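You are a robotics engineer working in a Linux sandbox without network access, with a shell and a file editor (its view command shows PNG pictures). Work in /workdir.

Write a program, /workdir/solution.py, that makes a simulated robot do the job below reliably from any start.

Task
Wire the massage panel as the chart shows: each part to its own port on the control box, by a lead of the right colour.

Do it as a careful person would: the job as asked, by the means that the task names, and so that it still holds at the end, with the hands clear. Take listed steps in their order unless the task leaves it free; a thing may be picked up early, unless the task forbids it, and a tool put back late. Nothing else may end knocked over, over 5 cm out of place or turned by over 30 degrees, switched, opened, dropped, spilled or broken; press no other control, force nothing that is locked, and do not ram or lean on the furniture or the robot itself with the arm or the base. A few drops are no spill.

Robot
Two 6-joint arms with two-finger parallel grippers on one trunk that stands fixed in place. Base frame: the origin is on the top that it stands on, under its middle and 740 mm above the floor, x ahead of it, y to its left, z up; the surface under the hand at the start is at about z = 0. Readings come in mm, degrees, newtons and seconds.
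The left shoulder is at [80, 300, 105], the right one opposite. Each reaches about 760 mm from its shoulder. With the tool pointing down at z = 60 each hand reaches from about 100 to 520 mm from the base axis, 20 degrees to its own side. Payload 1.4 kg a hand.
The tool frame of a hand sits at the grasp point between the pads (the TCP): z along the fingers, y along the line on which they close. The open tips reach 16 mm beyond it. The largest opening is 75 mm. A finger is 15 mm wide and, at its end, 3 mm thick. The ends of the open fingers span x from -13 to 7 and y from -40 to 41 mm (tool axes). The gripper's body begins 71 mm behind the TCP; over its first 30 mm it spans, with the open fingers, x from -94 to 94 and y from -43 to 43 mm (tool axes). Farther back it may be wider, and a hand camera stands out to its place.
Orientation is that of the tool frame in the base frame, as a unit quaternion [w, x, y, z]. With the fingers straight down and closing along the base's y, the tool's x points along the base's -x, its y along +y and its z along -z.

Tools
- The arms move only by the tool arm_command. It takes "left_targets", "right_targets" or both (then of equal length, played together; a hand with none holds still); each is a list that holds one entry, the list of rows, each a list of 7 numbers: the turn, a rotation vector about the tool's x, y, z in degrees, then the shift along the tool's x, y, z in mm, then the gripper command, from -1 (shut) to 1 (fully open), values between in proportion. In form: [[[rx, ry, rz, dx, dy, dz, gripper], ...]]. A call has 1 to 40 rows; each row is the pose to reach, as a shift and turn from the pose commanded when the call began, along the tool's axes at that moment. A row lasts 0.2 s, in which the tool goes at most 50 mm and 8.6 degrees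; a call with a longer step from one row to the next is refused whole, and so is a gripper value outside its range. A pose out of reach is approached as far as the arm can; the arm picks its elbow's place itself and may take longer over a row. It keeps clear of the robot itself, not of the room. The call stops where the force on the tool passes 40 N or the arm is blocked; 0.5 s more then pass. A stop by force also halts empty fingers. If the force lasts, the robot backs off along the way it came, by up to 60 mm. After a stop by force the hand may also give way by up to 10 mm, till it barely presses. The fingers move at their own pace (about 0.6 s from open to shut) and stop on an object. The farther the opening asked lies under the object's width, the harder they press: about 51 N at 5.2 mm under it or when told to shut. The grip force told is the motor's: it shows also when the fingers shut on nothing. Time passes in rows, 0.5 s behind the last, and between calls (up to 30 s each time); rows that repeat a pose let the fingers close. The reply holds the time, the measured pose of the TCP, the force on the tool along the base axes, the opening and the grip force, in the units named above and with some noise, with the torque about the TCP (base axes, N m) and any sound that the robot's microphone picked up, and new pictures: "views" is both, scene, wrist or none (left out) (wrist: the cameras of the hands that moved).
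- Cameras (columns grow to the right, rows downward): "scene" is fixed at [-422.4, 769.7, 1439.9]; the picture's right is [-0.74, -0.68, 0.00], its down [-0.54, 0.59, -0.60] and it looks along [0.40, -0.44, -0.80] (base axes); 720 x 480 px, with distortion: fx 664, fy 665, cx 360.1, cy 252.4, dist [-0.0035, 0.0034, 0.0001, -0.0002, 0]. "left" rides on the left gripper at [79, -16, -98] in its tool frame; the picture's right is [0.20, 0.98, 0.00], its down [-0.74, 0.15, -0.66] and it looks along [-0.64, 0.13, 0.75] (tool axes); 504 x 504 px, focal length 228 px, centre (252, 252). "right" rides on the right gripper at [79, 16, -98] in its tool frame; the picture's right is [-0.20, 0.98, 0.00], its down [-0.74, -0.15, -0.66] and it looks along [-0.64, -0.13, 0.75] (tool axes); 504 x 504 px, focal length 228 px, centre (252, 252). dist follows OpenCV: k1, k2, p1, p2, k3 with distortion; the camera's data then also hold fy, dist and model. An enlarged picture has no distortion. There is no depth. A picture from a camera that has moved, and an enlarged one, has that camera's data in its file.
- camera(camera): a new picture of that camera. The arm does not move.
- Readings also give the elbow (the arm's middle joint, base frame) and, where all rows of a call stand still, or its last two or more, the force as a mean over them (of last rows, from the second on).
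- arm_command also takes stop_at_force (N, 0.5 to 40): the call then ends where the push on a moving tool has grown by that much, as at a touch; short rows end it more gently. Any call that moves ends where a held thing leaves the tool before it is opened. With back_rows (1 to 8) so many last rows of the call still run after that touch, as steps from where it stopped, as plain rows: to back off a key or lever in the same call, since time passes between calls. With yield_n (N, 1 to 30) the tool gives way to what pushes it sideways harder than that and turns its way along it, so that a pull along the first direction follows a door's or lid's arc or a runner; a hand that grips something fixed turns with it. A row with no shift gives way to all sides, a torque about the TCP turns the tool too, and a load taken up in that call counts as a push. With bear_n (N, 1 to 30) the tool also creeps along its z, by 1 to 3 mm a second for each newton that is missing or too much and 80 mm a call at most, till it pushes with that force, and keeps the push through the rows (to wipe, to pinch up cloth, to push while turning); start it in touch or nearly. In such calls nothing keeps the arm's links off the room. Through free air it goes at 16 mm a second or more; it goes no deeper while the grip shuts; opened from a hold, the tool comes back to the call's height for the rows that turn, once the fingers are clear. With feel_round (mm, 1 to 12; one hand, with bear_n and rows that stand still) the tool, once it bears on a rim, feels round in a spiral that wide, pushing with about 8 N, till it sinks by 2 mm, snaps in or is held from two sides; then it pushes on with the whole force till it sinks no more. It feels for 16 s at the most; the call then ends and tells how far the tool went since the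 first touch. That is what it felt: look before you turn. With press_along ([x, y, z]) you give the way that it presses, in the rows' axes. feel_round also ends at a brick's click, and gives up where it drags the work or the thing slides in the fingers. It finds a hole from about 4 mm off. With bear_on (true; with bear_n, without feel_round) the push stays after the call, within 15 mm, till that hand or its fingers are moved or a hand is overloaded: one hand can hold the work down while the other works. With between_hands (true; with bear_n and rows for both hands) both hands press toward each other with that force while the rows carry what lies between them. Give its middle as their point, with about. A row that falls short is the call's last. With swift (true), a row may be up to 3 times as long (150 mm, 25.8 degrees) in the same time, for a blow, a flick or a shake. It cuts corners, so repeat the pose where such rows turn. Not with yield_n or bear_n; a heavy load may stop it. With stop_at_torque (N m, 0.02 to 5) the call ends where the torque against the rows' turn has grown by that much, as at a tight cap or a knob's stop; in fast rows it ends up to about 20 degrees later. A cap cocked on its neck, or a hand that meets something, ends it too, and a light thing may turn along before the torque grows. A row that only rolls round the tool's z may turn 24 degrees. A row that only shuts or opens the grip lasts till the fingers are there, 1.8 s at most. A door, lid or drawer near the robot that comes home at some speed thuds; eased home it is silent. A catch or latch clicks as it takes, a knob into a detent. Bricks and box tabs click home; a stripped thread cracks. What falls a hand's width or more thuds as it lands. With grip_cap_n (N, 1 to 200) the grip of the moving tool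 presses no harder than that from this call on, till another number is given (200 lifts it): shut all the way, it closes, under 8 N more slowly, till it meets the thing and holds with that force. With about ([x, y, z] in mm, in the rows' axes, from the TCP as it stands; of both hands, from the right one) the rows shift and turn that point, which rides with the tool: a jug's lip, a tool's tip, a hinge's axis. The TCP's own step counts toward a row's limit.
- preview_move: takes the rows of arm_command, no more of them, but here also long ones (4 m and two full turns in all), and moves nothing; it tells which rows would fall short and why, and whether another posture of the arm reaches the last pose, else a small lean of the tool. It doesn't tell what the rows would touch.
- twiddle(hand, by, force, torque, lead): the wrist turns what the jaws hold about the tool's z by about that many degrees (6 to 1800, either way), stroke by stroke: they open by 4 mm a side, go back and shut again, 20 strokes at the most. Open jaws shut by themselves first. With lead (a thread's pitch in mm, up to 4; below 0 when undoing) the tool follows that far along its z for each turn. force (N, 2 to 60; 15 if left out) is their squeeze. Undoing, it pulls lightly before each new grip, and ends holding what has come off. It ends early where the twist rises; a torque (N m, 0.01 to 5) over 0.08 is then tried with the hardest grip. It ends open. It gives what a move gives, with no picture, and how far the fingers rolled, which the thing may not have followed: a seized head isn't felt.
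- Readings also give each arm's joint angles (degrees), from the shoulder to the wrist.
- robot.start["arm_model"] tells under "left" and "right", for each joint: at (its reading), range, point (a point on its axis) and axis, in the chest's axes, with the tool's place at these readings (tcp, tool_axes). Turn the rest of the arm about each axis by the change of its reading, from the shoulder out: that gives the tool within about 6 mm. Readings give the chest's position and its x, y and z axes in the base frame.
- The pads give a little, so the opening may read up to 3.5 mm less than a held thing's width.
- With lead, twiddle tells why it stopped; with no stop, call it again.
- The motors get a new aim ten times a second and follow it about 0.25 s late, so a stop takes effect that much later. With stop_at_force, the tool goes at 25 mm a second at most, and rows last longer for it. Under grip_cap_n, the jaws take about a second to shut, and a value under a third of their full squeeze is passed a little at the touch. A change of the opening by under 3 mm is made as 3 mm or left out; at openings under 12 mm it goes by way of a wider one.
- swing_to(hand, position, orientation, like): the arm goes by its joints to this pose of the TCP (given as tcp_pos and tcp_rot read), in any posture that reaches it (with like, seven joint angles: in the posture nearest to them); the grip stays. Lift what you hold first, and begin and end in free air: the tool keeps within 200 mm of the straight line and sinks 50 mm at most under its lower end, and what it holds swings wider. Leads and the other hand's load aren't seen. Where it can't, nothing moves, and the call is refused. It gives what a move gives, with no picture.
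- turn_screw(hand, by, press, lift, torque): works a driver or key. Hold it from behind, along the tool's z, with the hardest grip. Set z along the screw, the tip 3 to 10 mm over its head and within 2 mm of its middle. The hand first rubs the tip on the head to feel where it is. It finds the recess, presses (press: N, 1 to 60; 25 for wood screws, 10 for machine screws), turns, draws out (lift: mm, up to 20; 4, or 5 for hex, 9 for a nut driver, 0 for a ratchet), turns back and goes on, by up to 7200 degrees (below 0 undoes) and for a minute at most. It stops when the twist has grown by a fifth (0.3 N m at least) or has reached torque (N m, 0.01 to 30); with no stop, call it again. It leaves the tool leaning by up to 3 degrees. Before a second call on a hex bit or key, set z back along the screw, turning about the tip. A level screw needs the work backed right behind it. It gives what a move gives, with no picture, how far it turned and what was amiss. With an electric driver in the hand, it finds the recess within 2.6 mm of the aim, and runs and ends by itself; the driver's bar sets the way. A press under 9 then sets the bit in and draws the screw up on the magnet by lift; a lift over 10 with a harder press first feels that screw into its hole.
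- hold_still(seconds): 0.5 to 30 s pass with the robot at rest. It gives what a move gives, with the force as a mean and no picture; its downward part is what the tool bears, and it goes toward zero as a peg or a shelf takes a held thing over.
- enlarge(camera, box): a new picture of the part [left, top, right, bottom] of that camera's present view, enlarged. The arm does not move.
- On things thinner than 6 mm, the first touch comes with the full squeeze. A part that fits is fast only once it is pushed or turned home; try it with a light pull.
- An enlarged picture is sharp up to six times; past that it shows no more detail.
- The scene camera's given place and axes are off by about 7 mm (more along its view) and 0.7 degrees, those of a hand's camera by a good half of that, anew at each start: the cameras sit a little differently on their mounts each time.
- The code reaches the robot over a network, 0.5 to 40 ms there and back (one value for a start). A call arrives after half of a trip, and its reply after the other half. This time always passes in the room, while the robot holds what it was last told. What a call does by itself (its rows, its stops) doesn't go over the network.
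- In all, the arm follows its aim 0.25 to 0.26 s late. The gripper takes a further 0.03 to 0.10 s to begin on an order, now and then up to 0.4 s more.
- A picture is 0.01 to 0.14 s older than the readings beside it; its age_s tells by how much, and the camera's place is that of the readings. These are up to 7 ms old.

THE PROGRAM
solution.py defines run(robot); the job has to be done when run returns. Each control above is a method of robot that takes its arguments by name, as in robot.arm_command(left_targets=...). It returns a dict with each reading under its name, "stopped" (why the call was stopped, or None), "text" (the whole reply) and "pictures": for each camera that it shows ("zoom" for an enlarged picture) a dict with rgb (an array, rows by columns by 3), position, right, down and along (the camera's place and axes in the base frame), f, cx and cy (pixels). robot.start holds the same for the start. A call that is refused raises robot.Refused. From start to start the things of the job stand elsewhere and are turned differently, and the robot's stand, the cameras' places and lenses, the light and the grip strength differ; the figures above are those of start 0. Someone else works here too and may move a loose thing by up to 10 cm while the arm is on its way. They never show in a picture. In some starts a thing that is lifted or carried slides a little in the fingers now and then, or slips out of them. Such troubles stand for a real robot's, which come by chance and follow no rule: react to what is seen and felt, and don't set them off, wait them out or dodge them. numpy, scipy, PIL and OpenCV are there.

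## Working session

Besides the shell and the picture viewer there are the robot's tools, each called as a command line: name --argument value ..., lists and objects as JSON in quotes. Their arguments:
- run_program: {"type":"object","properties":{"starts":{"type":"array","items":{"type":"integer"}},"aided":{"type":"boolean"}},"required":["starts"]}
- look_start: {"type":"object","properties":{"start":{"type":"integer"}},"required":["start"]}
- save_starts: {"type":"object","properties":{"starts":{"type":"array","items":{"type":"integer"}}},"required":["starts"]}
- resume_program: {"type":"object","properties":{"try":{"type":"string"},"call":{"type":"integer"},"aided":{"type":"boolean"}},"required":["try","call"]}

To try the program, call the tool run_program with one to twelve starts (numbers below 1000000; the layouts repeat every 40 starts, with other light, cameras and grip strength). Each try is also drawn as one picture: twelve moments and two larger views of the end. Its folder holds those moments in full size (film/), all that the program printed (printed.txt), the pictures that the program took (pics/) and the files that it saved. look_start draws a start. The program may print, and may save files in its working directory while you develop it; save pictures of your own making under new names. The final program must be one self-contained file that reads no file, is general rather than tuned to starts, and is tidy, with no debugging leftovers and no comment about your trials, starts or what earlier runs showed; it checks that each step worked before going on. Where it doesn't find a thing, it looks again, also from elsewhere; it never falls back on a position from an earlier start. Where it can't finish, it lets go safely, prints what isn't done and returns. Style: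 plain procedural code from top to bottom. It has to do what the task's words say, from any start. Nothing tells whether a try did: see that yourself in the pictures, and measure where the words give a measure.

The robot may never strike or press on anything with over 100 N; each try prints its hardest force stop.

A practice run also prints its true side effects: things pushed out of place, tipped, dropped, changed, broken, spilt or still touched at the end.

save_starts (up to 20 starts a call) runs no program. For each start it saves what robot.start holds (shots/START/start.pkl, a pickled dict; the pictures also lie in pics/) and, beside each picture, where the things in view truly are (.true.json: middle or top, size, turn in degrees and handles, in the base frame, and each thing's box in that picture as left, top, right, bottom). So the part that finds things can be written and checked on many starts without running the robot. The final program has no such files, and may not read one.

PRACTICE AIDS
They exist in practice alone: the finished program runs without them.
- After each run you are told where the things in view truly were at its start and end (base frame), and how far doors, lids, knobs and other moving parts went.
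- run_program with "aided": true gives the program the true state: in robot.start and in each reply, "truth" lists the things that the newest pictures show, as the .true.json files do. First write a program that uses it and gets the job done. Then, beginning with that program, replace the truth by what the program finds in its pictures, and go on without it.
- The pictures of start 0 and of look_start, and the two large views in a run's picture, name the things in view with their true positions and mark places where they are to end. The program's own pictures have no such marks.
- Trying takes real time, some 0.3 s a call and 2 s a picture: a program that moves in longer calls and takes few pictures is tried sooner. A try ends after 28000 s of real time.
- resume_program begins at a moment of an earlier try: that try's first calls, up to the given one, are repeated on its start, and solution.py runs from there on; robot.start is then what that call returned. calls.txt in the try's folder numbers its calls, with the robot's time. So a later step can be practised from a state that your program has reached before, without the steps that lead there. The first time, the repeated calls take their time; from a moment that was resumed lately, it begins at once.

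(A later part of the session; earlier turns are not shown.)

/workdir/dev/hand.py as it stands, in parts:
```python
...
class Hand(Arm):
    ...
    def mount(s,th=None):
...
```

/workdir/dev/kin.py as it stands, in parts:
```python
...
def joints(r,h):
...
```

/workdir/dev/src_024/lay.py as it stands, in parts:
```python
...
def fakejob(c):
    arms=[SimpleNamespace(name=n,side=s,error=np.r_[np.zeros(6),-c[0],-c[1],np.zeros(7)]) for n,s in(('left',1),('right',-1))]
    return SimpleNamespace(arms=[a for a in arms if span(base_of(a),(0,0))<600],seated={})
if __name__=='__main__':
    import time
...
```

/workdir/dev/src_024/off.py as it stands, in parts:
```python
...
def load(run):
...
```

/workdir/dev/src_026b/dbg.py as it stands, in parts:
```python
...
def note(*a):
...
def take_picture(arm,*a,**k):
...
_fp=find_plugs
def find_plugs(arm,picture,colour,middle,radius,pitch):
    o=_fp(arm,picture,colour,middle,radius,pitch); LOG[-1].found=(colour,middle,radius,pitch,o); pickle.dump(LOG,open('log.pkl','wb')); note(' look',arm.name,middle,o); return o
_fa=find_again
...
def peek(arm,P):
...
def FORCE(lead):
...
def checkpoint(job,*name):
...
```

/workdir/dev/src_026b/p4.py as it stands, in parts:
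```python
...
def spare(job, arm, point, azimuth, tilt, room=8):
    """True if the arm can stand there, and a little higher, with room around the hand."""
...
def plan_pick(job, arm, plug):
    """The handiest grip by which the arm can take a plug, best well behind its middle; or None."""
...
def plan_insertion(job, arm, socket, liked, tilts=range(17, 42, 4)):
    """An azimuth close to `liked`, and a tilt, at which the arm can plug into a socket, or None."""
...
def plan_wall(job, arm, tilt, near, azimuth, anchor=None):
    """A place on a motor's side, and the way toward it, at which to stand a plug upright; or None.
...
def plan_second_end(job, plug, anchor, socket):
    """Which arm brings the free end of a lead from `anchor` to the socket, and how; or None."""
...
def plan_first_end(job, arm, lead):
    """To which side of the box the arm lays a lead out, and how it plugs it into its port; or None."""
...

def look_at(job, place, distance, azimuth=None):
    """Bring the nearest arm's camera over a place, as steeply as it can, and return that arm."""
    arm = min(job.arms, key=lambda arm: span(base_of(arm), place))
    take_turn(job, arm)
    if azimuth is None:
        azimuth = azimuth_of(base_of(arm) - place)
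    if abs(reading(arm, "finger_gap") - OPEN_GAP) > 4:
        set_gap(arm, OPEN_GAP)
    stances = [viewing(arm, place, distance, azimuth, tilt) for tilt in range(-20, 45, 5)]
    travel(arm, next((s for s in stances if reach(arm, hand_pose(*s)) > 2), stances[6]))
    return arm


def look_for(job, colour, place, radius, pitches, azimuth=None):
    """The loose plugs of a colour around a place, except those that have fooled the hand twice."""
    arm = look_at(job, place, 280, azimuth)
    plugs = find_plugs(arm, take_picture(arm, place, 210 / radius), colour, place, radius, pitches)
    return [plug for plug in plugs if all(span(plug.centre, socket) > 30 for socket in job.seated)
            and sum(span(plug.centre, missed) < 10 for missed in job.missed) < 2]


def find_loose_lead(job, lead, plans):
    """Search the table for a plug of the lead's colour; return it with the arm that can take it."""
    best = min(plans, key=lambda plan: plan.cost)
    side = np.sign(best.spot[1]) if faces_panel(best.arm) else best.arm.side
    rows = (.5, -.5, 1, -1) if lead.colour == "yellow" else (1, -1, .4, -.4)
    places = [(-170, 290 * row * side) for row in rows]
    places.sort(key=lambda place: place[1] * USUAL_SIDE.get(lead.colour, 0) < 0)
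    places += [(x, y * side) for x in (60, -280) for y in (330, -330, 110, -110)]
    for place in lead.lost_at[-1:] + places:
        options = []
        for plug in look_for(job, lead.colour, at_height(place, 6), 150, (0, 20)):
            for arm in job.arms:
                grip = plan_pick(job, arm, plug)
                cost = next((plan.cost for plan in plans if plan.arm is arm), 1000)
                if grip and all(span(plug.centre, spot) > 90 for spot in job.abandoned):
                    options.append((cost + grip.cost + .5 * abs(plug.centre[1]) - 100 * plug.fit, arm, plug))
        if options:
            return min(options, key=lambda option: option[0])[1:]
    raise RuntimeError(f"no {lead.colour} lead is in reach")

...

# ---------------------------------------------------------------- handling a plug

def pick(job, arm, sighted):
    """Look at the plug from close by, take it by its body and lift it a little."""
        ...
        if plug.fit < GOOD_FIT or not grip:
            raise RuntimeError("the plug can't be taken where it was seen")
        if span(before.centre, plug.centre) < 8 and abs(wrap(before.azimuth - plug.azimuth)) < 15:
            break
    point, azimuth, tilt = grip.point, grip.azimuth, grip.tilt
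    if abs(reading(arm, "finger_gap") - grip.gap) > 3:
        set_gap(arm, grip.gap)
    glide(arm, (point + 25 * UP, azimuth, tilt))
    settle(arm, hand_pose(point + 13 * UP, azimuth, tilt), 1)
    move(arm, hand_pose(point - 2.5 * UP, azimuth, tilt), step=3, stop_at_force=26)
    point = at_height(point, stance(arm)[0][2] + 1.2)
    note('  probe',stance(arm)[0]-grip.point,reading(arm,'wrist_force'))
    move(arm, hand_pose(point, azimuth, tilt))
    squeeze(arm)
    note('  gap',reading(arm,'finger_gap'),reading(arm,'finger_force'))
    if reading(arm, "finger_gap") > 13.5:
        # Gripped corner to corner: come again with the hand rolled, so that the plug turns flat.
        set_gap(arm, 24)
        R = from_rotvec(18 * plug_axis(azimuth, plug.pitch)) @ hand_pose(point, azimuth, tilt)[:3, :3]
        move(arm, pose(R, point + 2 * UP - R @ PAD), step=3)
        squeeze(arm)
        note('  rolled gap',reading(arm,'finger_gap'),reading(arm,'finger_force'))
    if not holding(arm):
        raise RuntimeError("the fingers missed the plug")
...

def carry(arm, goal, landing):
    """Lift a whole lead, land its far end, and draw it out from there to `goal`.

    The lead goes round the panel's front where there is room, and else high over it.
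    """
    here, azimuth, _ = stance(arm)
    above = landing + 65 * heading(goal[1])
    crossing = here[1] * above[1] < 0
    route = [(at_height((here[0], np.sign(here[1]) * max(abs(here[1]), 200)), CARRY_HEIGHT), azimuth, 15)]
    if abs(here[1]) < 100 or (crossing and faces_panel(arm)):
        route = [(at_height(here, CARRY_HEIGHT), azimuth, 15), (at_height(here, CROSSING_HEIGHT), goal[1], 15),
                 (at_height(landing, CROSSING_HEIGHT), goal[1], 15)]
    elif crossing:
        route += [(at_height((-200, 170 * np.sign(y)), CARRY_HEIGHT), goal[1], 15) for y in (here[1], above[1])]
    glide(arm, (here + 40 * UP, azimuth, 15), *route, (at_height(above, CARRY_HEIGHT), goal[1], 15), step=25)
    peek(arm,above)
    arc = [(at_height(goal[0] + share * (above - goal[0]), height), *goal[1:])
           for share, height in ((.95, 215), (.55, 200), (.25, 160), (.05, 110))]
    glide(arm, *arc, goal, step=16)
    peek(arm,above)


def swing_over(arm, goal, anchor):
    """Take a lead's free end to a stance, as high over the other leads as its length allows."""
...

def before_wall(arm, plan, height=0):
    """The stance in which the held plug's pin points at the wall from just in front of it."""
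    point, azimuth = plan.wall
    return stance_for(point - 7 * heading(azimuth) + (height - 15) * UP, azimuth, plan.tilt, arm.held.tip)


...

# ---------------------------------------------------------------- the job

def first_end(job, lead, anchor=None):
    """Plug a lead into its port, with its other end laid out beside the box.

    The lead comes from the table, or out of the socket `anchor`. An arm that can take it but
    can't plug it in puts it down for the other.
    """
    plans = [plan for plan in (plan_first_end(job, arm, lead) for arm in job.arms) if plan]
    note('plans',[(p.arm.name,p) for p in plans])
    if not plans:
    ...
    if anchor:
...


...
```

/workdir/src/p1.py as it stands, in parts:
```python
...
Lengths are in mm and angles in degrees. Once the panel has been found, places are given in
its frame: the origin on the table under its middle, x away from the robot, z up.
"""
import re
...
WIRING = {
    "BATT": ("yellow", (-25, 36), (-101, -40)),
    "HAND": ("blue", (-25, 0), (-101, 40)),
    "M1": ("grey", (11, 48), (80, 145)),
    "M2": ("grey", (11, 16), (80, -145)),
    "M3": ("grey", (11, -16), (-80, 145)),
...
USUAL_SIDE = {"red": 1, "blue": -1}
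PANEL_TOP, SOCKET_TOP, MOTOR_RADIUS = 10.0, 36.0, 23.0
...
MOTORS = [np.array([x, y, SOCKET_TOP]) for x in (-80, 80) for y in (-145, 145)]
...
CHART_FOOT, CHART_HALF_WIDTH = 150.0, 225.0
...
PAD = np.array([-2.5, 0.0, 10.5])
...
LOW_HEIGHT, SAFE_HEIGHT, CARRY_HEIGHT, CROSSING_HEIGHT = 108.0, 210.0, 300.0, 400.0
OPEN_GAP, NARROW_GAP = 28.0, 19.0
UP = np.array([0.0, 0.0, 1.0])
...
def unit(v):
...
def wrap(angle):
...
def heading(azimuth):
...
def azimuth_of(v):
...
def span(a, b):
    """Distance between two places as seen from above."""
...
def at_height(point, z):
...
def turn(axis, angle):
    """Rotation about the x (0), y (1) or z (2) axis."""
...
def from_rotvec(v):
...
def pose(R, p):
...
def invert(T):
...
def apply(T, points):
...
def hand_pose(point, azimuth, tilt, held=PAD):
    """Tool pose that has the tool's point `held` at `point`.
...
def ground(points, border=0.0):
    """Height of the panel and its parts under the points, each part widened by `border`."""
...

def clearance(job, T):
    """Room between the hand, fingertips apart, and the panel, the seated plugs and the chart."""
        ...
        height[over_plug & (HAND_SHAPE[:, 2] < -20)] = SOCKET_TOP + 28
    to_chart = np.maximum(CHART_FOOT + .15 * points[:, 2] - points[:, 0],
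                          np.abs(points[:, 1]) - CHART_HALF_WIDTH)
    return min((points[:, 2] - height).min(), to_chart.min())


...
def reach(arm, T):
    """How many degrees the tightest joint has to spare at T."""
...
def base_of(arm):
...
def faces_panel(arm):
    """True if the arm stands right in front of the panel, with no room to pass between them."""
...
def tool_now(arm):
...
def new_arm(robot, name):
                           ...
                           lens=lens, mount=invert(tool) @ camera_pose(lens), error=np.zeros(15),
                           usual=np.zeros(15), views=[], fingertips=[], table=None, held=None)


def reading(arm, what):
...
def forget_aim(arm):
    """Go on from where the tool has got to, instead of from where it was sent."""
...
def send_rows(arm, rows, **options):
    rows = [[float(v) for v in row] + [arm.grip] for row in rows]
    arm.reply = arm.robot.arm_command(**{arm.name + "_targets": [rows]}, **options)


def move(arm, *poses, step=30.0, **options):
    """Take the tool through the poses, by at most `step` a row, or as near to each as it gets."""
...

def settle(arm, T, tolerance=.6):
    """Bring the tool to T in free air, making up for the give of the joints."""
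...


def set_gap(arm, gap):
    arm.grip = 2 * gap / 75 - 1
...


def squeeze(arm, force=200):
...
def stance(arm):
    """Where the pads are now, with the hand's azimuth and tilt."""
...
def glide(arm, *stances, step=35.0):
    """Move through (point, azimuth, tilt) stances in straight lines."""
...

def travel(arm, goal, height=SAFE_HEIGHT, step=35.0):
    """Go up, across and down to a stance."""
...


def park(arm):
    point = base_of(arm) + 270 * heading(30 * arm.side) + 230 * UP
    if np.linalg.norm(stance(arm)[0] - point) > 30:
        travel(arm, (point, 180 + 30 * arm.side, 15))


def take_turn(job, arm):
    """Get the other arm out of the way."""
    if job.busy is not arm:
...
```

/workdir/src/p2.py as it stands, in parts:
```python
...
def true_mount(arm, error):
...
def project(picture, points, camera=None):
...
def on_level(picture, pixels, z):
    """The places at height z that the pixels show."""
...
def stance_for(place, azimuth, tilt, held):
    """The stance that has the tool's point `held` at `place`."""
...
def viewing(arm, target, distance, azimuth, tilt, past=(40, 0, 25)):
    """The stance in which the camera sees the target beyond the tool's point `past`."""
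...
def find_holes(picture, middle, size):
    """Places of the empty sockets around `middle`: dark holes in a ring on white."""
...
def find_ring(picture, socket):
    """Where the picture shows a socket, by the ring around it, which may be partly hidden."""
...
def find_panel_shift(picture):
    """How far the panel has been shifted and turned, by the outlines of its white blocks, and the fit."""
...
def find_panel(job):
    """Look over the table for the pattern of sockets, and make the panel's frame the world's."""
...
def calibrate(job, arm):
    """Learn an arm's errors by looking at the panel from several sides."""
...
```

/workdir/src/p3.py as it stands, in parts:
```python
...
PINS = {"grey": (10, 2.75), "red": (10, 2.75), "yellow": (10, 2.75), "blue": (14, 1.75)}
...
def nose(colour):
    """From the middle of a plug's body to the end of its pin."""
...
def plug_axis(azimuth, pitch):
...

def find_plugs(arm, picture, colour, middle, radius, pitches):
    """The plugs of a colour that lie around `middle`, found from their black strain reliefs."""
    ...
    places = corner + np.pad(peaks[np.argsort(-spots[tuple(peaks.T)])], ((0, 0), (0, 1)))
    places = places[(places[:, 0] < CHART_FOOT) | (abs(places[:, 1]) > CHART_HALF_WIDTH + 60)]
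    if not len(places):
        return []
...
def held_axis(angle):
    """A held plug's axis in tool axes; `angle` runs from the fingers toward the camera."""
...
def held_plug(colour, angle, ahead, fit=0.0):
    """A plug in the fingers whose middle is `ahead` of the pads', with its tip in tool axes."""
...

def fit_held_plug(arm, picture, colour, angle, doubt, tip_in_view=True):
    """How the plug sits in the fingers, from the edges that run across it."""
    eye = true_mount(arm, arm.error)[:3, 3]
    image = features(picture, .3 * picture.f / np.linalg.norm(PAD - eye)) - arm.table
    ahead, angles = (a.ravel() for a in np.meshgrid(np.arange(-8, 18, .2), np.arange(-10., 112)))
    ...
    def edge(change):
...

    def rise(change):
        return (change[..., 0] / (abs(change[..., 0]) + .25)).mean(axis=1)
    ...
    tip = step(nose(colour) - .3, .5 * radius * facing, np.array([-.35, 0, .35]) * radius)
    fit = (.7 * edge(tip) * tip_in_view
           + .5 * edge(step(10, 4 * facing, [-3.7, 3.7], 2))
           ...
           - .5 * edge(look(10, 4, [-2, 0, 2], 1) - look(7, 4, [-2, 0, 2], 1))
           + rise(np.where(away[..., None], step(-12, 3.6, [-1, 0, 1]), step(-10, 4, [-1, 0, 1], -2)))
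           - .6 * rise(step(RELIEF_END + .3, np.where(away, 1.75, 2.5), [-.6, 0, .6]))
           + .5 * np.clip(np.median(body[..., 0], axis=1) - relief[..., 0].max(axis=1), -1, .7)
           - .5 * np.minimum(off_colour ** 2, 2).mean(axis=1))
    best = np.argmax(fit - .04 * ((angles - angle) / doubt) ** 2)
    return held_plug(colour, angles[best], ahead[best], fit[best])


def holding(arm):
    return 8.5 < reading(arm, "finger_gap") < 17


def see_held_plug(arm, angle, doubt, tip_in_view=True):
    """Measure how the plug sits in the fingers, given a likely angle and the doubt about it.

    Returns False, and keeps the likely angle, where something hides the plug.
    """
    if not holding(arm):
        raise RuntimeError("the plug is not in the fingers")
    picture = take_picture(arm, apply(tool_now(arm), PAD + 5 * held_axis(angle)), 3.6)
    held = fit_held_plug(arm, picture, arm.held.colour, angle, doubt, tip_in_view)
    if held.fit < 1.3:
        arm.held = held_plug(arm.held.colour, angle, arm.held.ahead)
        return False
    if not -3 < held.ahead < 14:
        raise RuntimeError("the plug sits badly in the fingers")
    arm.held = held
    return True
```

```bash
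cd /workdir/src; python3 - <<'E'
def sub(f,a,b,n=1):
    s=open(f).read(); assert s.count(a)>=1,(f,a); open(f,'w').write(s.replace(a,b) if n==0 else s.replace(a,b,n))
def between(f,a,b,new):
    s=open(f).read(); i=s.index(a); j=s.index(b,i) if b else len(s); open(f,'w').write(s[:i]+new+s[j:])

# ---- p1
sub('p1.py','''its frame: the origin on the table under its middle, x away from the robot, z up.
''','''its frame: the origin on the table under its middle, x away from the robot, z up. The panel
stands loose; if it shifts, the frame goes with it, and `job.room` tells where the table then is.
''')
sub('p1.py','''    to_chart = np.maximum(CHART_FOOT + .15 * points[:, 2] - points[:, 0],
                          np.abs(points[:, 1]) - CHART_HALF_WIDTH)
    return min((points[:, 2] - height).min(), to_chart.min())
''','''    return min((points[:, 2] - height).min(), to_chart(job, points).min())
''')
sub('p1.py','def clearance(job, T):','''def to_chart(job, points):
    """How far the points lie before or beside the chart, which leans back from its foot."""
    x, y, z = apply(invert(job.room), points).T
    return np.maximum(CHART_FOOT + .15 * z - x, abs(y) - CHART_HALF_WIDTH)


def clearance(job, T):''')
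sub('p1.py','table=None, held=None)','table=None, held=None,\n                           clicked=False)')
sub('p1.py','''_targets": [rows]}, **options)
''','''_targets": [rows]}, **options)
    arm.clicked |= bool(re.search(r"heard:.*snap", arm.reply["text"]))
''')
between('p1.py','def settle(','def set_gap','''def settle(arm, T, tolerance=1.0, step=15.0):
    """Bring the tool to T where little holds it back, making up for the give of the joints."""
    for _ in range(3):
        forget_aim(arm)
        move(arm, T, step=step)
        if np.linalg.norm(tool_now(arm)[:3, 3] - T[:3, 3]) < tolerance:
            break


''')
sub('p1.py','def travel(arm','''def rise(arm, height, step):
    point, azimuth, tilt = stance(arm)
    glide(arm, (point + height * UP, azimuth, tilt), step=step)


def travel(arm''')
between('p1.py','def park(arm):','def take_turn','''def park(arm):
    outward = 30 * arm.side + arm.error[0]
    point = base_of(arm) + 270 * heading(outward) + 230 * UP
    if np.linalg.norm(stance(arm)[0] - point) > 30:
        travel(arm, (point, 180 + outward, 15))


''')

# ---- p3
sub('p3.py','def find_plugs(arm, picture','def find_plugs(job, arm, picture')
sub('p3.py','''    places = places[(places[:, 0] < CHART_FOOT) | (abs(places[:, 1]) > CHART_HALF_WIDTH + 60)]
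''','''    places = places[to_chart(job, places) > 2]
''')
between('p3.py','def fit_held_plug(','    image = features','''def see_held_plug(arm, angle, at_wall=False):
    """How the plug sits in the fingers, from the edges that run across it.

    The angle is likely to be near the given one; at a wall, which hides the pin, it has to be.
    """
    if not holding(arm):
        raise RuntimeError("the plug is not in the fingers")
    picture = take_picture(arm, apply(tool_now(arm), PAD + 5 * held_axis(angle)), 3.6)
    return fit_held_plug(arm, picture, arm.held.colour, angle, at_wall)


def fit_held_plug(arm, picture, colour, angle, at_wall):
    eye = true_mount(arm, arm.error)[:3, 3]
''')
s=open('p3.py').read()
s=s.replace('    def rise(change):','    def brighter(change):').replace('+ rise(np.where','+ brighter(np.where').replace('- .6 * rise(step','- .6 * brighter(step')
s=s.replace('.7 * edge(tip) * tip_in_view','.7 * edge(tip) * (not at_wall)')
s=s.replace('''    best = np.argmax(fit - .04 * ((angles - angle) / doubt) ** 2)
''','''    surprise = (angles - angle) ** 2
    best = np.argmax(fit - (surprise / 2500 if at_wall else np.minimum(surprise / 900, .15)))
''')
# order: holding, fit_held_plug, see_held_plug, measure_plug
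i=s.index('def see_held_plug(arm, angle, at_wall'); j=s.index('def fit_held_plug'); k=s.index('def holding')
s=s[:i]+s[j:k].replace('at_wall):\n','''at_wall):
    """How the plug sits in the fingers, from the edges that run across it.

    Its angle is likely to be near the given one; at a wall, which hides the pin, it has to be.
    """
''',1)+'''def holding(arm):
    return 8.5 < reading(arm, "finger_gap") < 17


def see_held_plug(arm, angle, at_wall=False):
    if not holding(arm):
        raise RuntimeError("the plug is not in the fingers")
    picture = take_picture(arm, apply(tool_now(arm), PAD + 5 * held_axis(angle)), 3.6)
    return fit_held_plug(arm, picture, arm.held.colour, angle, at_wall)


def measure_plug(arm):
    """Measure how the plug sits in the fingers, lifting the hand where something hides it.

    An earlier measurement stands unless a good view tells otherwise.
    """
    likely, arm.held.fit = arm.held.angle, min(arm.held.fit, 1.75)
    for lift in (0, 15, 15):
        if lift:
            rise(arm, lift, 10)
        arm.held = max(arm.held, see_held_plug(arm, likely), key=lambda held: held.fit)
        if arm.held.fit > 1.85:
            break
    if arm.held.fit < 1.4:
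        raise RuntimeError("the plug is not to be seen in the fingers")
    if not (-2.5 < arm.held.ahead < 14 and arm.held.angle < 104):
        raise RuntimeError("the plug sits badly in the fingers")
'''
open('p3.py','w').write(s)

# ---- p4
between('p4.py','def look_at(job','# ---------------------------------------------------------------- handling a plug','''def look_at(job, place, distance, azimuth=None):
    """Bring the nearest arm's camera over a place, as steeply as it can; return that arm, or None."""
    arm = min(job.arms, key=lambda arm: span(base_of(arm), place))
    if azimuth is None:
        azimuth = azimuth_of(base_of(arm) - place)
    for swing in (0, 30, -30, 60, -60, 90, -90):
        for tilt in range(-20, 45, 5):
            goal = viewing(arm, place, distance, azimuth + swing, tilt)
            if reach(arm, hand_pose(*goal)) > 2 and clearance(job, hand_pose(*goal)) > 15:
                take_turn(job, arm)
                if abs(reading(arm, "finger_gap") - OPEN_GAP) > 4:
                    set_gap(arm, OPEN_GAP)
                travel(arm, goal)
                return arm
    return None


def look_for(job, colour, place, radius, pitches, azimuth=None):
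    """The loose plugs of a colour around a place, except those that have fooled the hand three times."""
    arm = look_at(job, place, 280, azimuth)
    if not arm:
        return []
    plugs = find_plugs(job, arm, take_picture(arm, place, 210 / radius), colour, place, radius, pitches)
    return [plug for plug in plugs if sum(span(plug.centre, missed) < 10 for missed in job.missed) < 3
            and all(np.linalg.norm(np.cross(unit(plug.centre - plug.eye), at_height(socket, 52) - plug.eye)) > 18
                    for socket in job.seated)]


def find_loose_lead(job, lead, plans):
    """Search the table for a plug of the lead's colour; return it with the plan of an arm that can take it."""
    best = min(plans, key=lambda plan: plan.cost)
    side = USUAL_SIDE.get(lead.colour) or (np.sign(best.spot[1]) if faces_panel(best.arm) else best.arm.side)
    rows = [(-170, 145), (-170, 290)] if lead.colour == "yellow" else [(-170, 290), (-170, 145)]
    rows += [(-50, 320), (80, 300), (-40, 130), (80, 120)]
    aside = 55 * heading(140 * lead.searches) * (lead.searches > 0)
    places = [apply(job.room, (x, y * way, 6)) + aside for x, y in rows for way in (side, -side)]
    for place in lead.lost_at[-1:] + places:
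        options = []
        for plug in look_for(job, lead.colour, at_height(place, 6), 150, (0, 20)):
            for plan in plans:
                grip = plan_pick(job, plan.arm, plug)
                if grip and all(span(plug.centre, spot) > 90 for spot in job.abandoned):
                    options.append((plan.cost + grip.cost + .5 * abs(plug.centre[1]) - 100 * plug.fit, plug, plan))
        if options:
            return min(options, key=lambda option: option[0])[1:]
    lead.searches += 1
    raise RuntimeError(f"no {lead.colour} lead is in reach")


def find_free_end(job, lead, anchor):
    """Look for the plug at the other end of a seated one: where it was laid, then all around.

    Beside the panel, where other grey leads may lie, it has to point away from the seated end.
    """
    outward = azimuth_of(lead.spot[:2] - anchor)
    views = [(place, None) for place in lead.lost_at[-1:]]
    views += [(lead.spot, outward + swing) for swing in np.sign(wrap(180 - outward)) * np.array([50, 0, -40])]
    views += [(anchor + 130 * heading(outward + swing)[:2], None) for swing in (0, 50, -50, 110, -110, 180)]
    for place, azimuth in views:
        plugs = look_for(job, lead.colour, at_height(place, 15), 100, (5, 25, 50), azimuth)
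        for plug in sorted(plugs, key=lambda plug: span(plug.centre, place) - 200 * plug.fit):
            askew = abs(wrap(plug.azimuth - azimuth_of(plug.centre[:2] - anchor)))
            if (plug.fit > .68 and span(plug.centre, anchor) < 265
                    and (askew < 50 or ground(plug.centre, 22) or lead.colour != "grey")):
                return plug
    return None


def look_at_panel(job, azimuth):
    arm = look_at(job, SOCKET_TOP * UP, 300, azimuth)
    if not arm:
        raise RuntimeError("the panel is out of sight")
    return take_picture(arm)


def follow_panel(job):
    """If the panel has shifted since the first look, move the frame with it. Returns a picture of it."""
    for _ in range(3):
        picture = look_at_panel(job, 180)
        (x, y, angle), fit = find_panel_shift(picture)
        seen = pose(turn(2, angle), (x, y, 0))
        if job.first_seen is None:
            job.first_seen = seen
        back = job.first_seen @ invert(seen)
        note('panel',-back[:2,3],-azimuth_of(back[:3,0]),fit)
        if fit < .4 or np.linalg.norm(apply(back, MOTORS) - MOTORS, axis=1).max() < 2.5:
            break
        job.room = back @ job.room
        for arm in job.arms:
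            arm.error[6:9] += apply(back, base_of(arm)) - base_of(arm)
            arm.error[0] += azimuth_of(back[:3, 0])
    return picture


def check_panel(job):
    """Follow the panel, and forget the seated plugs whose sockets show empty from two sides."""
    def showing_empty(sockets, picture):
        holes = find_holes(picture, (0, 0), (280, 360))
        return [socket for socket in sockets if any(span(socket, hole) < 7 for hole in holes)]

    suspects = showing_empty(job.seated, follow_panel(job))
    if suspects:
        note('suspects',suspects)
        for socket in showing_empty(suspects, look_at_panel(job, 130)):
            del job.seated[socket]


''')
between('p4.py','''    if reading(arm, "finger_gap") > 13.5:''','def carry(','''    for roll in (22, -22):
        if reading(arm, "finger_gap") > 13.5:
            # Gripped corner to corner: come again with the hand rolled, so that the plug turns flat.
            set_gap(arm, 24)
            R = from_rotvec(roll * plug_axis(azimuth, plug.pitch)) @ hand_pose(point, azimuth, tilt)[:3, :3]
            move(arm, pose(R, point + 2 * UP - R @ PAD), step=3)
            squeeze(arm)
            note('  rolled gap',roll,reading(arm,'finger_gap'),reading(arm,'finger_force'))
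    if not holding(arm):
        raise RuntimeError("the fingers missed the plug")
    arm.held = held_plug(plug.colour, 90 - plug.pitch + tilt, grip.back)
    glide(arm, (point + 40 * UP - 15 * heading(azimuth), azimuth, tilt), step=15)
    measure_plug(arm)
    job.missed.pop()


''')
sub('p4.py','settle(arm, hand_pose(point + 13 * UP, azimuth, tilt), 1)','settle(arm, hand_pose(point + 13 * UP, azimuth, tilt))')
sub('p4.py','''    arc = [(at_height(goal[0] + share * (above - goal[0]), height), *goal[1:])
           for share, height in ((.95, 215), (.55, 200), (.25, 160), (.05, 110))]
''','''    arc = [(at_height(goal[0] + share * (above - goal[0]), height), *goal[1:])
           for share, height in ((.95, 215), (.55, 200), (.25, 160), (.03, 112))]
''')
between('p4.py','def before_wall(','# ---------------------------------------------------------------- the job','''def before_wall(arm, plan, height):
    """The stance in which the held plug's pin points at the wall, `height` above its top."""
    point, azimuth = plan.wall
    tilt = max(plan.tilt, min(arm.held.angle - 60, 30))
    return stance_for(point - 7 * heading(azimuth) + height * UP, azimuth, tilt, arm.held.tip)


def stand_upright(arm, plan):
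    """Push the pin against a wall under a light grip, rising as the plug swings upright.

    `plan.beyond` keeps how much farther off than expected the wall has turned out to be.
    """
    def sine(angle):
        return np.sin(np.radians(angle))

    def lean_on_wall(lean, tilt):
        ahead = plan.beyond - 1 - length * sine(lean)
        height = length * sine(90 - lean) - 9 - .275 * lean
        settle(arm, hand_pose(point + ahead * heading(azimuth) + height * UP, azimuth, tilt), 1.3, 3)
        note('  push',lean,plan.beyond,stance(arm)[0]-point,reading(arm,'wrist_force'),reading(arm,'finger_force'))

    def learn(lean, meant):
        plan.beyond += np.clip(.9 * length * (sine(lean) - sine(meant)), -3, 5)

    measure_plug(arm)
    point, azimuth = plan.wall
    start, length = before_wall(arm, plan, -15), arm.held.ahead + nose(arm.held.colour) - 2
    glide(arm, before_wall(arm, plan, 15), step=15)
    settle(arm, hand_pose(*start), 2)
    squeeze(arm, 3)
    for meant, tilt in zip((40, 22, 7), np.linspace(start[2], plan.tilt, 3)):
        if arm.held.angle - start[2] > meant - 8 or meant < 10:
            lean_on_wall(meant, tilt)
    for _ in range(3):
        seen = see_held_plug(arm, plan.tilt + meant, at_wall=True)
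        if seen.fit < 1.65 or seen.angle < plan.tilt + 5 or plan.beyond > 10:
            break
        learn(seen.angle - plan.tilt, meant)
        meant = 1
        lean_on_wall(meant, plan.tilt)
    squeeze(arm)
    away = stance(arm)[0] - 16 * heading(azimuth)
    move(arm, *(hand_pose(away + lift * UP, azimuth, plan.tilt) for lift in (0, 38)), step=10)
    arm.held = held_plug(arm.held.colour, plan.tilt + meant, arm.held.ahead)
    measure_plug(arm)
    learn(arm.held.angle - plan.tilt, meant)


def push_home(arm, tilt):
    """Push along the plug till it clicks, then ease off."""
    start, along = stance(arm)[0], held_axis(tilt).tolist()
    for force in (27, 30, 30):
        send_rows(arm, [[0] * 6] * 8, bear_n=force, press_along=along)
        note('  feel',stance(arm)[0]-start,reading(arm,'wrist_force'),arm.clicked)
        if arm.clicked or start[2] - stance(arm)[0][2] > PINS[arm.held.colour][0] + 8:
            break
    send_rows(arm, [[0] * 6] * 3, bear_n=3, press_along=along)
    note('  eased',stance(arm)[0]-start,reading(arm,'wrist_force'))
    forget_aim(arm)
    return arm.clicked


def insert(arm, socket, azimuth, tilt):
    """Set the pin down by the socket, hop it into the hole as the camera shows, and push it home."""
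    def tip_at(point):
        return hand_pose(point, azimuth, tilt, arm.held.tip)

    aim, arm.clicked = socket - 7.5 * heading(azimuth) - 4.5 * UP, False
    settle(arm, tip_at(aim + 16 * UP), 1.5, 10)
    for hop in range(7):
        move(arm, tip_at(aim + 11 * UP - 5 * heading(azimuth + 30)), tip_at(aim + 8 * UP), tip_at(aim), step=2.5)
        picture = take_picture(arm, socket, 3.6)
        tip = apply(picture.tool, arm.held.tip)
        miss = find_ring(picture, socket) - on_level(picture, project(picture, tip), SOCKET_TOP)
        note('  hop',hop,'aim',aim-socket,'tip',tip-socket,'miss',miss[:2],reading(arm,'wrist_force'))
        if hop == 0:
            floor = tip[2]
            aim[2] = floor - 4.5
        elif floor - tip[2] > 1.2 or np.linalg.norm(miss) < .6 + .15 * hop:
            return push_home(arm, tilt)
        if np.linalg.norm(miss) > 22:
            break
        move(arm, tip_at(aim + 11 * UP), step=4)
        aim += miss * (.8 if hop else 1)
    return False


def let_go(arm):
    """Open the fingers and draw them straight up along the lead."""
    set_gap(arm, 23)
    arm.held = None
    rise(arm, 40, 12)
    rise(arm, max(SAFE_HEIGHT - stance(arm)[0][2], 0), 20)


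def plug_in(job, plan, socket, anchor=None):
    """Stand the held plug upright and seat it. A lead with no seated end is laid out on the way."""
    arm, place, plan.beyond = plan.arm, at_height(socket, SOCKET_TOP), 0.0
    for _ in range(6):
        tilts = arm.held.angle + np.array([2, 4, 0, 6])
        fitting = arm.held.angle < plan.tilt + 11 and plan_insertion(job, arm, socket, plan.azimuth, tilts)
        note(' fitting',fitting)
        if not fitting:
            if arm.held.angle < plan.tilt + 4:
                break
            if anchor:
                swing_over(arm, before_wall(arm, plan, 38), anchor)
            else:
                travel(arm, before_wall(arm, plan, 38), LOW_HEIGHT, 22)
            stand_upright(arm, plan)
            continue
        above = place + 45 * UP - 7.5 * heading(fitting.azimuth)
        goal = stance_for(above, fitting.azimuth, fitting.tilt, arm.held.tip)
        if span(stance(arm)[0], place) < 25:
            travel(arm, goal, 0, 10)
        elif anchor:
            swing_over(arm, goal, anchor)
        else:
            carry(arm, goal, place + 1.15 * (plan.spot - place))
        measure_plug(arm)
        if abs(arm.held.angle + 2 - fitting.tilt) > 7:
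            continue
        if insert(arm, place, fitting.azimuth, fitting.tilt):
            job.seated[socket] = SimpleNamespace(arm=arm, stance=stance(arm), held=arm.held)
            let_go(arm)
            peek(arm,place)
            return
        rise(arm, place[2] + 70 - stance(arm)[0][2], 6)
        arm.held.fit = 0.0
        measure_plug(arm)
    raise RuntimeError("the plug did not go in")


def lay_down(job, arm, lead):
    """Put the held plug flat on the table: out from its seated end, or where the lead was taken."""
    anchor = next((end for end in (lead.port, lead.socket) if end in job.seated), None)
    if anchor:
        place, azimuth = lead.spot, azimuth_of(lead.spot[:2] - anchor)
    else:
        place, azimuth = lead.home.get(arm.name, (apply(job.room, (-170, 240 * arm.side, 0)), 180))
    tilt = next((tilt for tilt in range(int(max(-15, arm.held.angle - 90)), 30, 3)
                 if spare(job, arm, at_height(place, 20), azimuth, tilt)), 15)
    lean, length = np.radians(arm.held.angle - tilt), np.linalg.norm(arm.held.tip - PAD)
    flat = at_height(place, ground(place, 30) + 9)
    goal = flat + length * ((1 - np.sin(lean)) * heading(azimuth) + max(np.cos(lean), 0) * UP), azimuth, tilt
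    if anchor:
        swing_over(arm, goal, anchor)
    else:
        carry(arm, goal, place - 250 * heading(azimuth))
    lead.lost_at.append(place)
    if lean < np.radians(70):
        squeeze(arm, 3)
        glide(arm, ((goal[0] + flat) / 2, azimuth, tilt), (flat, azimuth, tilt), step=4)
    let_go(arm)


def unplug(job, lead, socket):
    """Take a seated plug as it was let go, pull it out, and put the lead back on the table."""
    arm, (point, azimuth, tilt) = job.seated[socket].arm, job.seated[socket].stance
    take_turn(job, arm)
    set_gap(arm, NARROW_GAP + 3)
    travel(arm, (point + 35 * UP, azimuth, tilt), step=22)
    settle(arm, hand_pose(point + 3 * UP, azimuth, tilt))
    squeeze(arm)
    if not holding(arm):
        raise RuntimeError("the fingers missed the seated plug")
    arm.held = job.seated.pop(socket).held
    rise(arm, 45, 4)
    lay_down(job, arm, lead)


''')
between('p4.py','def first_end(',None,'''def first_end(job, lead):
    """Plug a lead from the table into its port, with its other end laid out beside the box."""
    plans = [plan for plan in (plan_first_end(job, arm, lead) for arm in job.arms) if plan]
    note('plans',[(p.arm.name,p) for p in plans])
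    if not plans:
        raise RuntimeError("the port is out of reach")
    plug, plan = find_loose_lead(job, lead, plans)
    if not ground(plug.centre, 22):
        lead.home[plan.arm.name] = plug.centre, plug.azimuth
    pick(job, plan.arm, plug)
    plan.wall = plan_wall(job, plan.arm, plan.tilt, *stance(plan.arm)[:2])
    note('wall',plan.wall)
    if not plan.wall:
        raise RuntimeError("there is no place to stand the plug upright")
    plug_in(job, plan, lead.port)
    lead.spot, lead.tries, lead.lost_at = plan.spot, 0, []


def second_end(job, lead, anchor):
    """Plug in the free end of a lead whose other end is in the socket `anchor`.

    Where that end can't be had after a second look, or has given trouble five times, the lead
    comes out again, to be laid out anew.
    """
    socket = lead.socket if anchor == lead.port else lead.port
    lead.tries += 1
    plug = lead.tries <= 5 and find_free_end(job, lead, anchor)
    plan = plug and plan_second_end(job, plug, anchor, socket)
    note('free',plug,plan and plan.arm.name,plan)
    if FORCE(lead): plan=None; lead.tries=2
    if plan:
        pick(job, plan.arm, plug)
        plug_in(job, plan, socket, anchor)
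    elif lead.tries == 1:
        lead.lost_at += [plug.centre] if plug else []
        raise RuntimeError("the free end can't be had")
    else:
        unplug(job, lead, anchor)
    check_panel(job)


def recover(job, lead):
    """After a setback, put down what is held, bring the hand up empty, and look the panel over."""
    for attempt in range(3):
        arm = job.busy
        try:
            if attempt == 0 and arm.held and reading(arm, "finger_gap") > 1.5:
                squeeze(arm)
                lay_down(job, arm, lead)
            else:
                if arm.held or arm.grip < -.9:
                    lead.lost_at.append(stance(arm)[0])
                let_go(arm)
            return check_panel(job)
        except (RuntimeError, arm.robot.Refused) as trouble:
            print(f"{lead.name}: {trouble}.")
            note('TROUBLE',trouble)
    raise RuntimeError("the arm can't get clear")


def connect(job, lead):
    """Work on a lead till both its ends are seated, or the attempts are used up."""
    lead.searches = 0
    for _ in range(14):
        seated = [end for end in (lead.port, lead.socket) if end in job.seated]
        if len(seated) == 2 or lead.searches == 3:
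            return
        checkpoint(job,lead.name,len(seated))
        try:
            if seated:
                second_end(job, lead, seated[0])
            else:
                first_end(job, lead)
        except (RuntimeError, job.busy.robot.Refused) as trouble:
            print(f"{lead.name}: {trouble}.")
            note('TROUBLE',trouble)
            peek(job.busy,stance(job.busy)[0])
            recover(job, lead)


def unwired(job):
    return [lead for lead in job.leads if lead.port not in job.seated or lead.socket not in job.seated]


def wire(job):
    for _ in range(2):
        for lead in unwired(job):
            job.abandoned = [other.spot for other in unwired(job) if other is not lead and other.port in job.seated]
            connect(job, lead)
    park(job.busy)


def run(robot):
    arms = [new_arm(robot, name) for name in ("left", "right")]
    leads = [SimpleNamespace(name=name, colour=colour, port=port, socket=socket,
                             spot=None, home={}, lost_at=[], tries=0, searches=0)
             for name, (colour, port, socket) in WIRING.items()]
    job = SimpleNamespace(arms=arms, busy=arms[1], leads=leads, seated={}, missed=[], abandoned=[],
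                          room=np.eye(4), first_seen=None)
    try:
        if not find_panel(job):
            raise RuntimeError("the panel was not found")
        job.arms = [arm for arm in arms if calibrate(job, arm)]
        if not job.arms:
            raise RuntimeError("neither hand could be located against the panel")
        follow_panel(job)
        wire(job)
    except (RuntimeError, robot.Refused) as trouble:
        print(f"Stopped: {trouble}.")
        set_gap(job.busy, OPEN_GAP)
    left = [lead.name for lead in unwired(job)]
    print(f"Not wired: {', '.join(left)}." if left else "All seven parts are wired.")
''')
sub('dbg.py','''def find_plugs(arm,picture,colour,middle,radius,pitch):
    o=_fp(arm,''','''def find_plugs(job,arm,picture,colour,middle,radius,pitch):
    o=_fp(job,arm,''')
sub('lay.py',"seated={})","seated={},room=np.eye(4))")
E
LIMIT=5 ./mk 0 && python3 lay.py | cut -c1-170 | head -40; cat > c.py <<'E'
exec(open('/workdir/src/lay.py').read().split("if __name__")[0])
L=load('026_start3'); mount={p.arm:p.mount for p in L}
for c in ((381,33),(416,68),(416,-3),(381,386)):
    job=fakejob(c); out=[]
    for a in job.arms: a.mount=mount[a.name]
    def view(place,distance,azimuth=None):
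        place=np.array(place,float); arm = min(job.arms, key=lambda arm: span(base_of(arm), place))
        if azimuth is None: azimuth = azimuth_of(base_of(arm) - place)
        for swing in (0, 30, -30, 60, -60, 90, -90):
            for tilt in range(-20, 45, 5):
                goal = viewing(arm, place, distance, azimuth + swing, tilt)
                if reach(arm, hand_pose(*goal)) > 2 and clearance(job, hand_pose(*goal)) > 15: return arm.name[0],swing,tilt,int(goal[0][2])
    print(c,view((0,0,36),300,180),view((0,0,36),300,130),[((x,y*s),view((x,y*s,6),280)) for x,y in [(-170, 290), (-170, 145),(-50, 320), (80, 300), (-40, 130), (80, 120)] for s in(1,-1)])
E
python3 c.py
```

```text
PANEL (381, 33)
       [([-57.0, 145.0], 180), ([-57.0, -145.0], 180)]
   BATT [('l', -179, 90, 17, 75), ('r', -179, 150, 17, 135)] then r [ -80. -122.] 270 -135 17 0.2s
       [([-57.0, 145.0], 180), ([-57.0, -145.0], 180)]
   HAND [('l', 215, -110, 17, 104), ('r', 215, -90, 17, 84)] then l [-80. 122.] 90 152 17 0.4s
       [([-57.0, 145.0], 180), ([-57.0, -145.0], 180)]
   M1 [('l', 263, -100, 17, 71), ('r', 263, -90, 17, 93)] then l [ 68. 125.] 60 75 17 0.4s
       [([-57.0, 145.0], 180), ([-57.0, -145.0], 180)]
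   M2 [('l', -199, 110, 17, 58), ('r', -199, 180, 17, 128)] then r [  74. -123.] 285 -67 17 0.4s
       [([-57.0, 145.0], 180), ([-57.0, -145.0], 180)]
   M3 [('l', 199, -120, 17, 63), ('r', 199, -90, 17, 33)] then l [-68. 125.] 120 119 17 0.4s
       [([-57.0, 145.0], 180), ([-57.0, -145.0], 180)]
   HEAT [('l', -251, 100, 17, 225), ('r', -251, 120, 17, 245)] then r [ -68. -125.] 240 -103 25 0.5s
       [([-57.0, 145.0], 180), ([-57.0, -145.0], 180)]
   M4 [('l', -263, 110, 17, 68), ('r', -263, 120, 17, 78)] then r [ -68. -125.] 240 -133 17 0.4s
PANEL (416, 68)
       [([-57.0, 145.0], 180), ([-57.0, -145.0], 180)]
   BATT [('l', -179, 90, 17, 75), ('r', -179, 190, 21, 187)] then r [ -80. -122.] 270 -135 17 0.2s
       [([-57.0, 145.0], 180), ([-57.0, -145.0], 180)]
   HAND [('l', 215, -110, 17, 104), ('r', 215, -90, 17, 122)] then l [-80. 122.] 90 152 17 0.3s
       [([-57.0, 145.0], 180), ([-57.0, -145.0], 180)]
   M1 [('l', 263, -100, 17, 71), ('r', 263, -100, 29, 187)] then l [ 74. 123.] 75 75 17 0.4s
       [([-57.0, 145.0], 180), ([-57.0, -145.0], 180)]
   M2 [('l', -199, 110, 17, 68), ('r', -199, 180, 25, 162)] then r [  80. -122.] 270 -87 17 0.4s
       [([-57.0, 145.0], 180), ([-57.0, -145.0], 180)]
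   M3 [('l', 199, -120, 17, 63), ('r', 199, -100, 17, 67)] then l [-68. 125.] 120 119 17 0.5s
       [([-57.0, 145.0], 180), ([-57.0, -145.0], 180)]
   HEAT [('l', -251, 100, 17, 243), ('r', -251, 140, 17, 283)] then r [ -68. -125.] 240 -103 37 0.5s
       [([-57.0, 145.0], 180), ([-57.0, -145.0], 180)]
   M4 [('l', -263, 110, 17, 68), ('r', -263, 150, 17, 108)] then r [ -68. -125.] 240 -133 17 0.4s
PANEL (416, -3)
       [([-57.0, 145.0], 180), ([-57.0, -145.0], 180)]
   BATT [('l', -179, 90, 17, 75), ('r', -179, 150, 17, 135)] then r [ -80. -122.] 270 -135 17 0.4s
       [([-57.0, 145.0], 180), ([-57.0, -145.0], 180)]
   HAND [('l', 215, -130, 17, 124), ('r', 215, -90, 17, 84)] then l [-80. 122.] 90 152 17 0.4s
       [([-57.0, 145.0], 180), ([-57.0, -145.0], 180)]
   M1 [('l', 263, -120, 17, 91), ('r', 263, -90, 17, 79)] then l [ 74. 123.] 75 75 17 0.5s
       [([-57.0, 145.0], 180), ([-57.0, -145.0], 180)]
   M2 [('l', -199, 110, 17, 63), ('r', -199, 140, 29, 129)] then r [  74. -123.] 285 -77 17 0.5s
       [([-57.0, 145.0], 180), ([-57.0, -145.0], 180)]
(381, 33) ('l', 0, 25, 192) ('l', 0, 15, 204) [((-170, 290), ('l', 0, 10, 160)), ((-170, -290), ('r', 0, 10, 161)), ((-170, 145), ('l', 0, 5, 162)), ((-170, -145), ('r', 0, 5, 163)), ((-50, 320), ('l', 0, 5, 162)), ((-50, -320), ('r', 0, 5, 163)), ((80, 300), ('l', 0, 10, 160)), ((80, -300), ('r', 0, 10, 161)), ((-40, 130), ('l', 0, 5, 162)), ((-40, -130), ('r', 0, 5, 163)), ((80, 120), ('l', 0, 10, 160)), ((80, -120), ('r', 0, 15, 158))]
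(416, 68) ('l', 0, 20, 198) ('l', 0, 20, 198) [((-170, 290), ('l', 0, 5, 162)), ((-170, -290), ('r', 0, 5, 163)), ((-170, 145), ('l', 0, 5, 162)), ((-170, -145), ('r', 0, 5, 163)), ((-50, 320), ('l', 0, 5, 162)), ((-50, -320), ('r', 0, 5, 163)), ((80, 300), ('l', 0, 15, 157)), ((80, -300), ('r', 0, 15, 158)), ((-40, 130), ('l', 0, 5, 162)), ((-40, -130), ('r', 0, 10, 161)), ((80, 120), ('l', 0, 15, 157)), ((80, -120), ('r', 0, 20, 153))]
(416, -3) ('r', 0, 25, 192) ('r', 60, 25, 192) [((-170, 290), ('l', 0, 5, 162)), ((-170, -290), ('r', 0, 5, 163)), ((-170, 145), ('l', 0, 5, 162)), ((-170, -145), ('r', 0, 5, 163)), ((-50, 320), ('l', 0, 5, 162)), ((-50, -320), ('r', 0, 5, 163)), ((80, 300), ('l', 0, 15, 157)), ((80, -300), ('r', 0, 15, 158)), ((-40, 130), ('l', 0, 10, 160)), ((-40, -130), ('r', 0, 10, 161)), ((80, 120), ('l', 0, 15, 157)), ((80, -120), ('r', 0, 15, 158))]
(381, 386) ('l', 0, 15, 204) ('l', 30, 15, 204) [((-170, 290), ('l', 0, 10, 160)), ((-170, -290), ('l', 0, 5, 162)), ((-170, 145), ('l', 0, 5, 162)), ((-170, -145), ('l', 0, 10, 160)), ((-50, 320), ('l', 0, 15, 157)), ((-50, -320), ('l', 0, 10, 160)), ((80, 300), ('l', 0, 25, 147)), ((80, -300), ('l', 0, 15, 157)), ((-40, 130), ('l', 0, 10, 160)), ((-40, -130), ('l', 0, 5, 162)), ((80, 120), ('l', 0, 15, 157)), ((80, -120), ('l', 0, 10, 160))]
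```

```bash
cd /workdir/src; python3 - <<'E'
def sub(f,a,b):
    s=open(f).read(); assert s.count(a)==1,(f,a); open(f,'w').write(s.replace(a,b))
sub('p4.py','''    plug_in(job, plan, lead.port)
    lead.spot, lead.tries, lead.lost_at = plan.spot, 0, []
''','''    lead.spot, lead.tries, lead.lost_at = plan.spot, 0, []
    plug_in(job, plan, lead.port)
''')
sub('p4.py','''def look_at_panel(job, azimuth):
    arm = look_at(job, SOCKET_TOP * UP, 300, azimuth)
''','''def look_at_panel(job, distance, azimuth=None):
    arm = look_at(job, SOCKET_TOP * UP, distance, azimuth)
''')
sub('p4.py','look_at_panel(job, 180)','look_at_panel(job, 300, 180)')
sub('p4.py','look_at_panel(job, 130)','look_at_panel(job, 350)')
E
LIMIT=4 ./mk 0
```

```text
(no output)
```

run_program --starts '[4,6]' --aided true

```text
start 4: the program ran to its end; ended at 1103 s after 756 calls; force stops 0; side effects: none; picture: runs/027_start4/film.png
truly, at the start (base frame, mm): grey lead middle [356.0, 253.0, 3.0]; grey plug middle [212.0, 253.0, 6.0], turned -90.0 degrees; grey plug middle [500.0, 253.0, 6.0], turned -90.0 degrees; grey lead middle [356.0, -187.0, 3.0]; grey plug middle [500.0, -187.0, 6.0], turned -90.0 degrees; grey lead middle [436.0, 352.0, 3.0]; grey plug middle [292.0, 356.0, 6.0], turned -89.0 degrees; grey plug middle [579.0, 352.0, 6.0], turned -85.0 degrees; grey lead middle [337.0, -269.0, 3.0]; grey plug middle [193.0, -271.0, 6.0], turned -89.0 degrees; grey plug middle [481.0, -267.0, 6.0], turned -89.0 degrees; red lead middle [323.0, 325.0, 3.0]; red plug middle [183.0, 292.0, 6.0], turned -76.0 degrees; red plug middle [462.0, 361.0, 6.0], turned -73.0 degrees; blue lead middle [367.0, -228.0, 3.0]; blue plug middle [221.0, -234.0, 6.0], turned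 -88.0 degrees
truly, at the end (base frame, mm): grey lead middle [411.0, 135.0, 62.0]; grey plug middle [392.0, 81.0, 47.0], turned -19.0 degrees; grey plug middle [461.0, 178.0, 47.0], turned -16.0 degrees; grey lead middle [442.0, -19.0, 64.0]; grey plug middle [392.0, 49.0, 47.0], turned -90.0 degrees; grey plug middle [461.0, -112.0, 48.0], turned -158.0 degrees; grey lead middle [367.0, -71.0, 64.0]; grey plug middle [392.0, -15.0, 47.0], turned -160.0 degrees; grey plug middle [301.0, -112.0, 47.0], turned -134.0 degrees; grey lead middle [367.0, 106.0, 84.0]; grey plug middle [392.0, 17.0, 47.0], turned 0.0 degrees; grey plug middle [301.0, 178.0, 48.0], turned 29.0 degrees; red lead middle [428.0, 12.0, 56.0]; red plug middle [355.0, -3.0, 48.0], turned -169.0 degrees; red plug middle [476.0, 33.0, 47.0], turned 167.0 degrees; blue lead middle [341.0, 80.0, 65.0]
All seven parts are wired.

start 6: the program ran to its end; ended at 1111 s after 753 calls; force stops 1, the hardest at 49 N; side effects: none; picture: runs/027_start6/film.png
truly, at the start (base frame, mm): grey lead middle [391.0, 288.0, 3.0]; grey plug middle [248.0, 288.0, 6.0], turned -90.0 degrees; grey plug middle [535.0, 288.0, 6.0], turned -90.0 degrees; grey lead middle [391.0, -152.0, 3.0]; grey plug middle [248.0, -152.0, 6.0], turned -90.0 degrees; grey plug middle [535.0, -152.0, 6.0], turned -90.0 degrees; grey lead middle [341.0, 365.0, 3.0]; grey plug middle [197.0, 363.0, 6.0], turned -89.0 degrees; grey plug middle [485.0, 367.0, 6.0], turned -89.0 degrees; grey lead middle [382.0, -259.0, 3.0]; grey plug middle [238.0, -250.0, 6.0], turned -94.0 degrees; grey plug middle [525.0, -269.0, 6.0], turned -94.0 degrees; red lead middle [391.0, 326.0, 3.0]; red plug middle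 [248.0, 326.0, 6.0], turned -90.0 degrees; red plug middle [535.0, 326.0, 6.0], turned -90.0 degrees; blue lead middle [391.0, -190.0, 3.0]
truly, at the end (base frame, mm): grey lead middle [447.0, 167.0, 57.0]; grey plug middle [427.0, 116.0, 47.0], turned -10.0 degrees; grey plug middle [496.0, 213.0, 47.0], turned -6.0 degrees; grey lead middle [397.0, 140.0, 73.0]; grey plug middle [427.0, 52.0, 47.0], turned 0.0 degrees; grey plug middle [336.0, 213.0, 47.0], turned 29.0 degrees; grey lead middle [470.0, -2.0, 55.0]; grey plug middle [427.0, 84.0, 48.0], turned -161.0 degrees; grey plug middle [496.0, -77.0, 48.0], turned 170.0 degrees; grey lead middle [382.0, -259.0, 3.0]; grey plug middle [238.0, -250.0, 6.0], turned -94.0 degrees; grey plug middle [525.0, -269.0, 6.0], turned -94.0 degrees; red lead middle [419.0, -51.0, 37.0]; red plug middle [391.0, 32.0, 47.0], turned -170.0 degrees; red plug middle [417.0, -166.0, 8.0], turned -50.0 degrees; blue lead middle [375.0, 117.0, 64.0]
M1: the plug sits badly in the fingers.
HEAT: stopped in row 3 (right hand): the force on the tool passed its limit at 49 N (the readings are from after the stop); the commanded pose is now the measured one.
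HEAT: the fingers missed the plug.
HEAT: the plug did not go in.
enough
```

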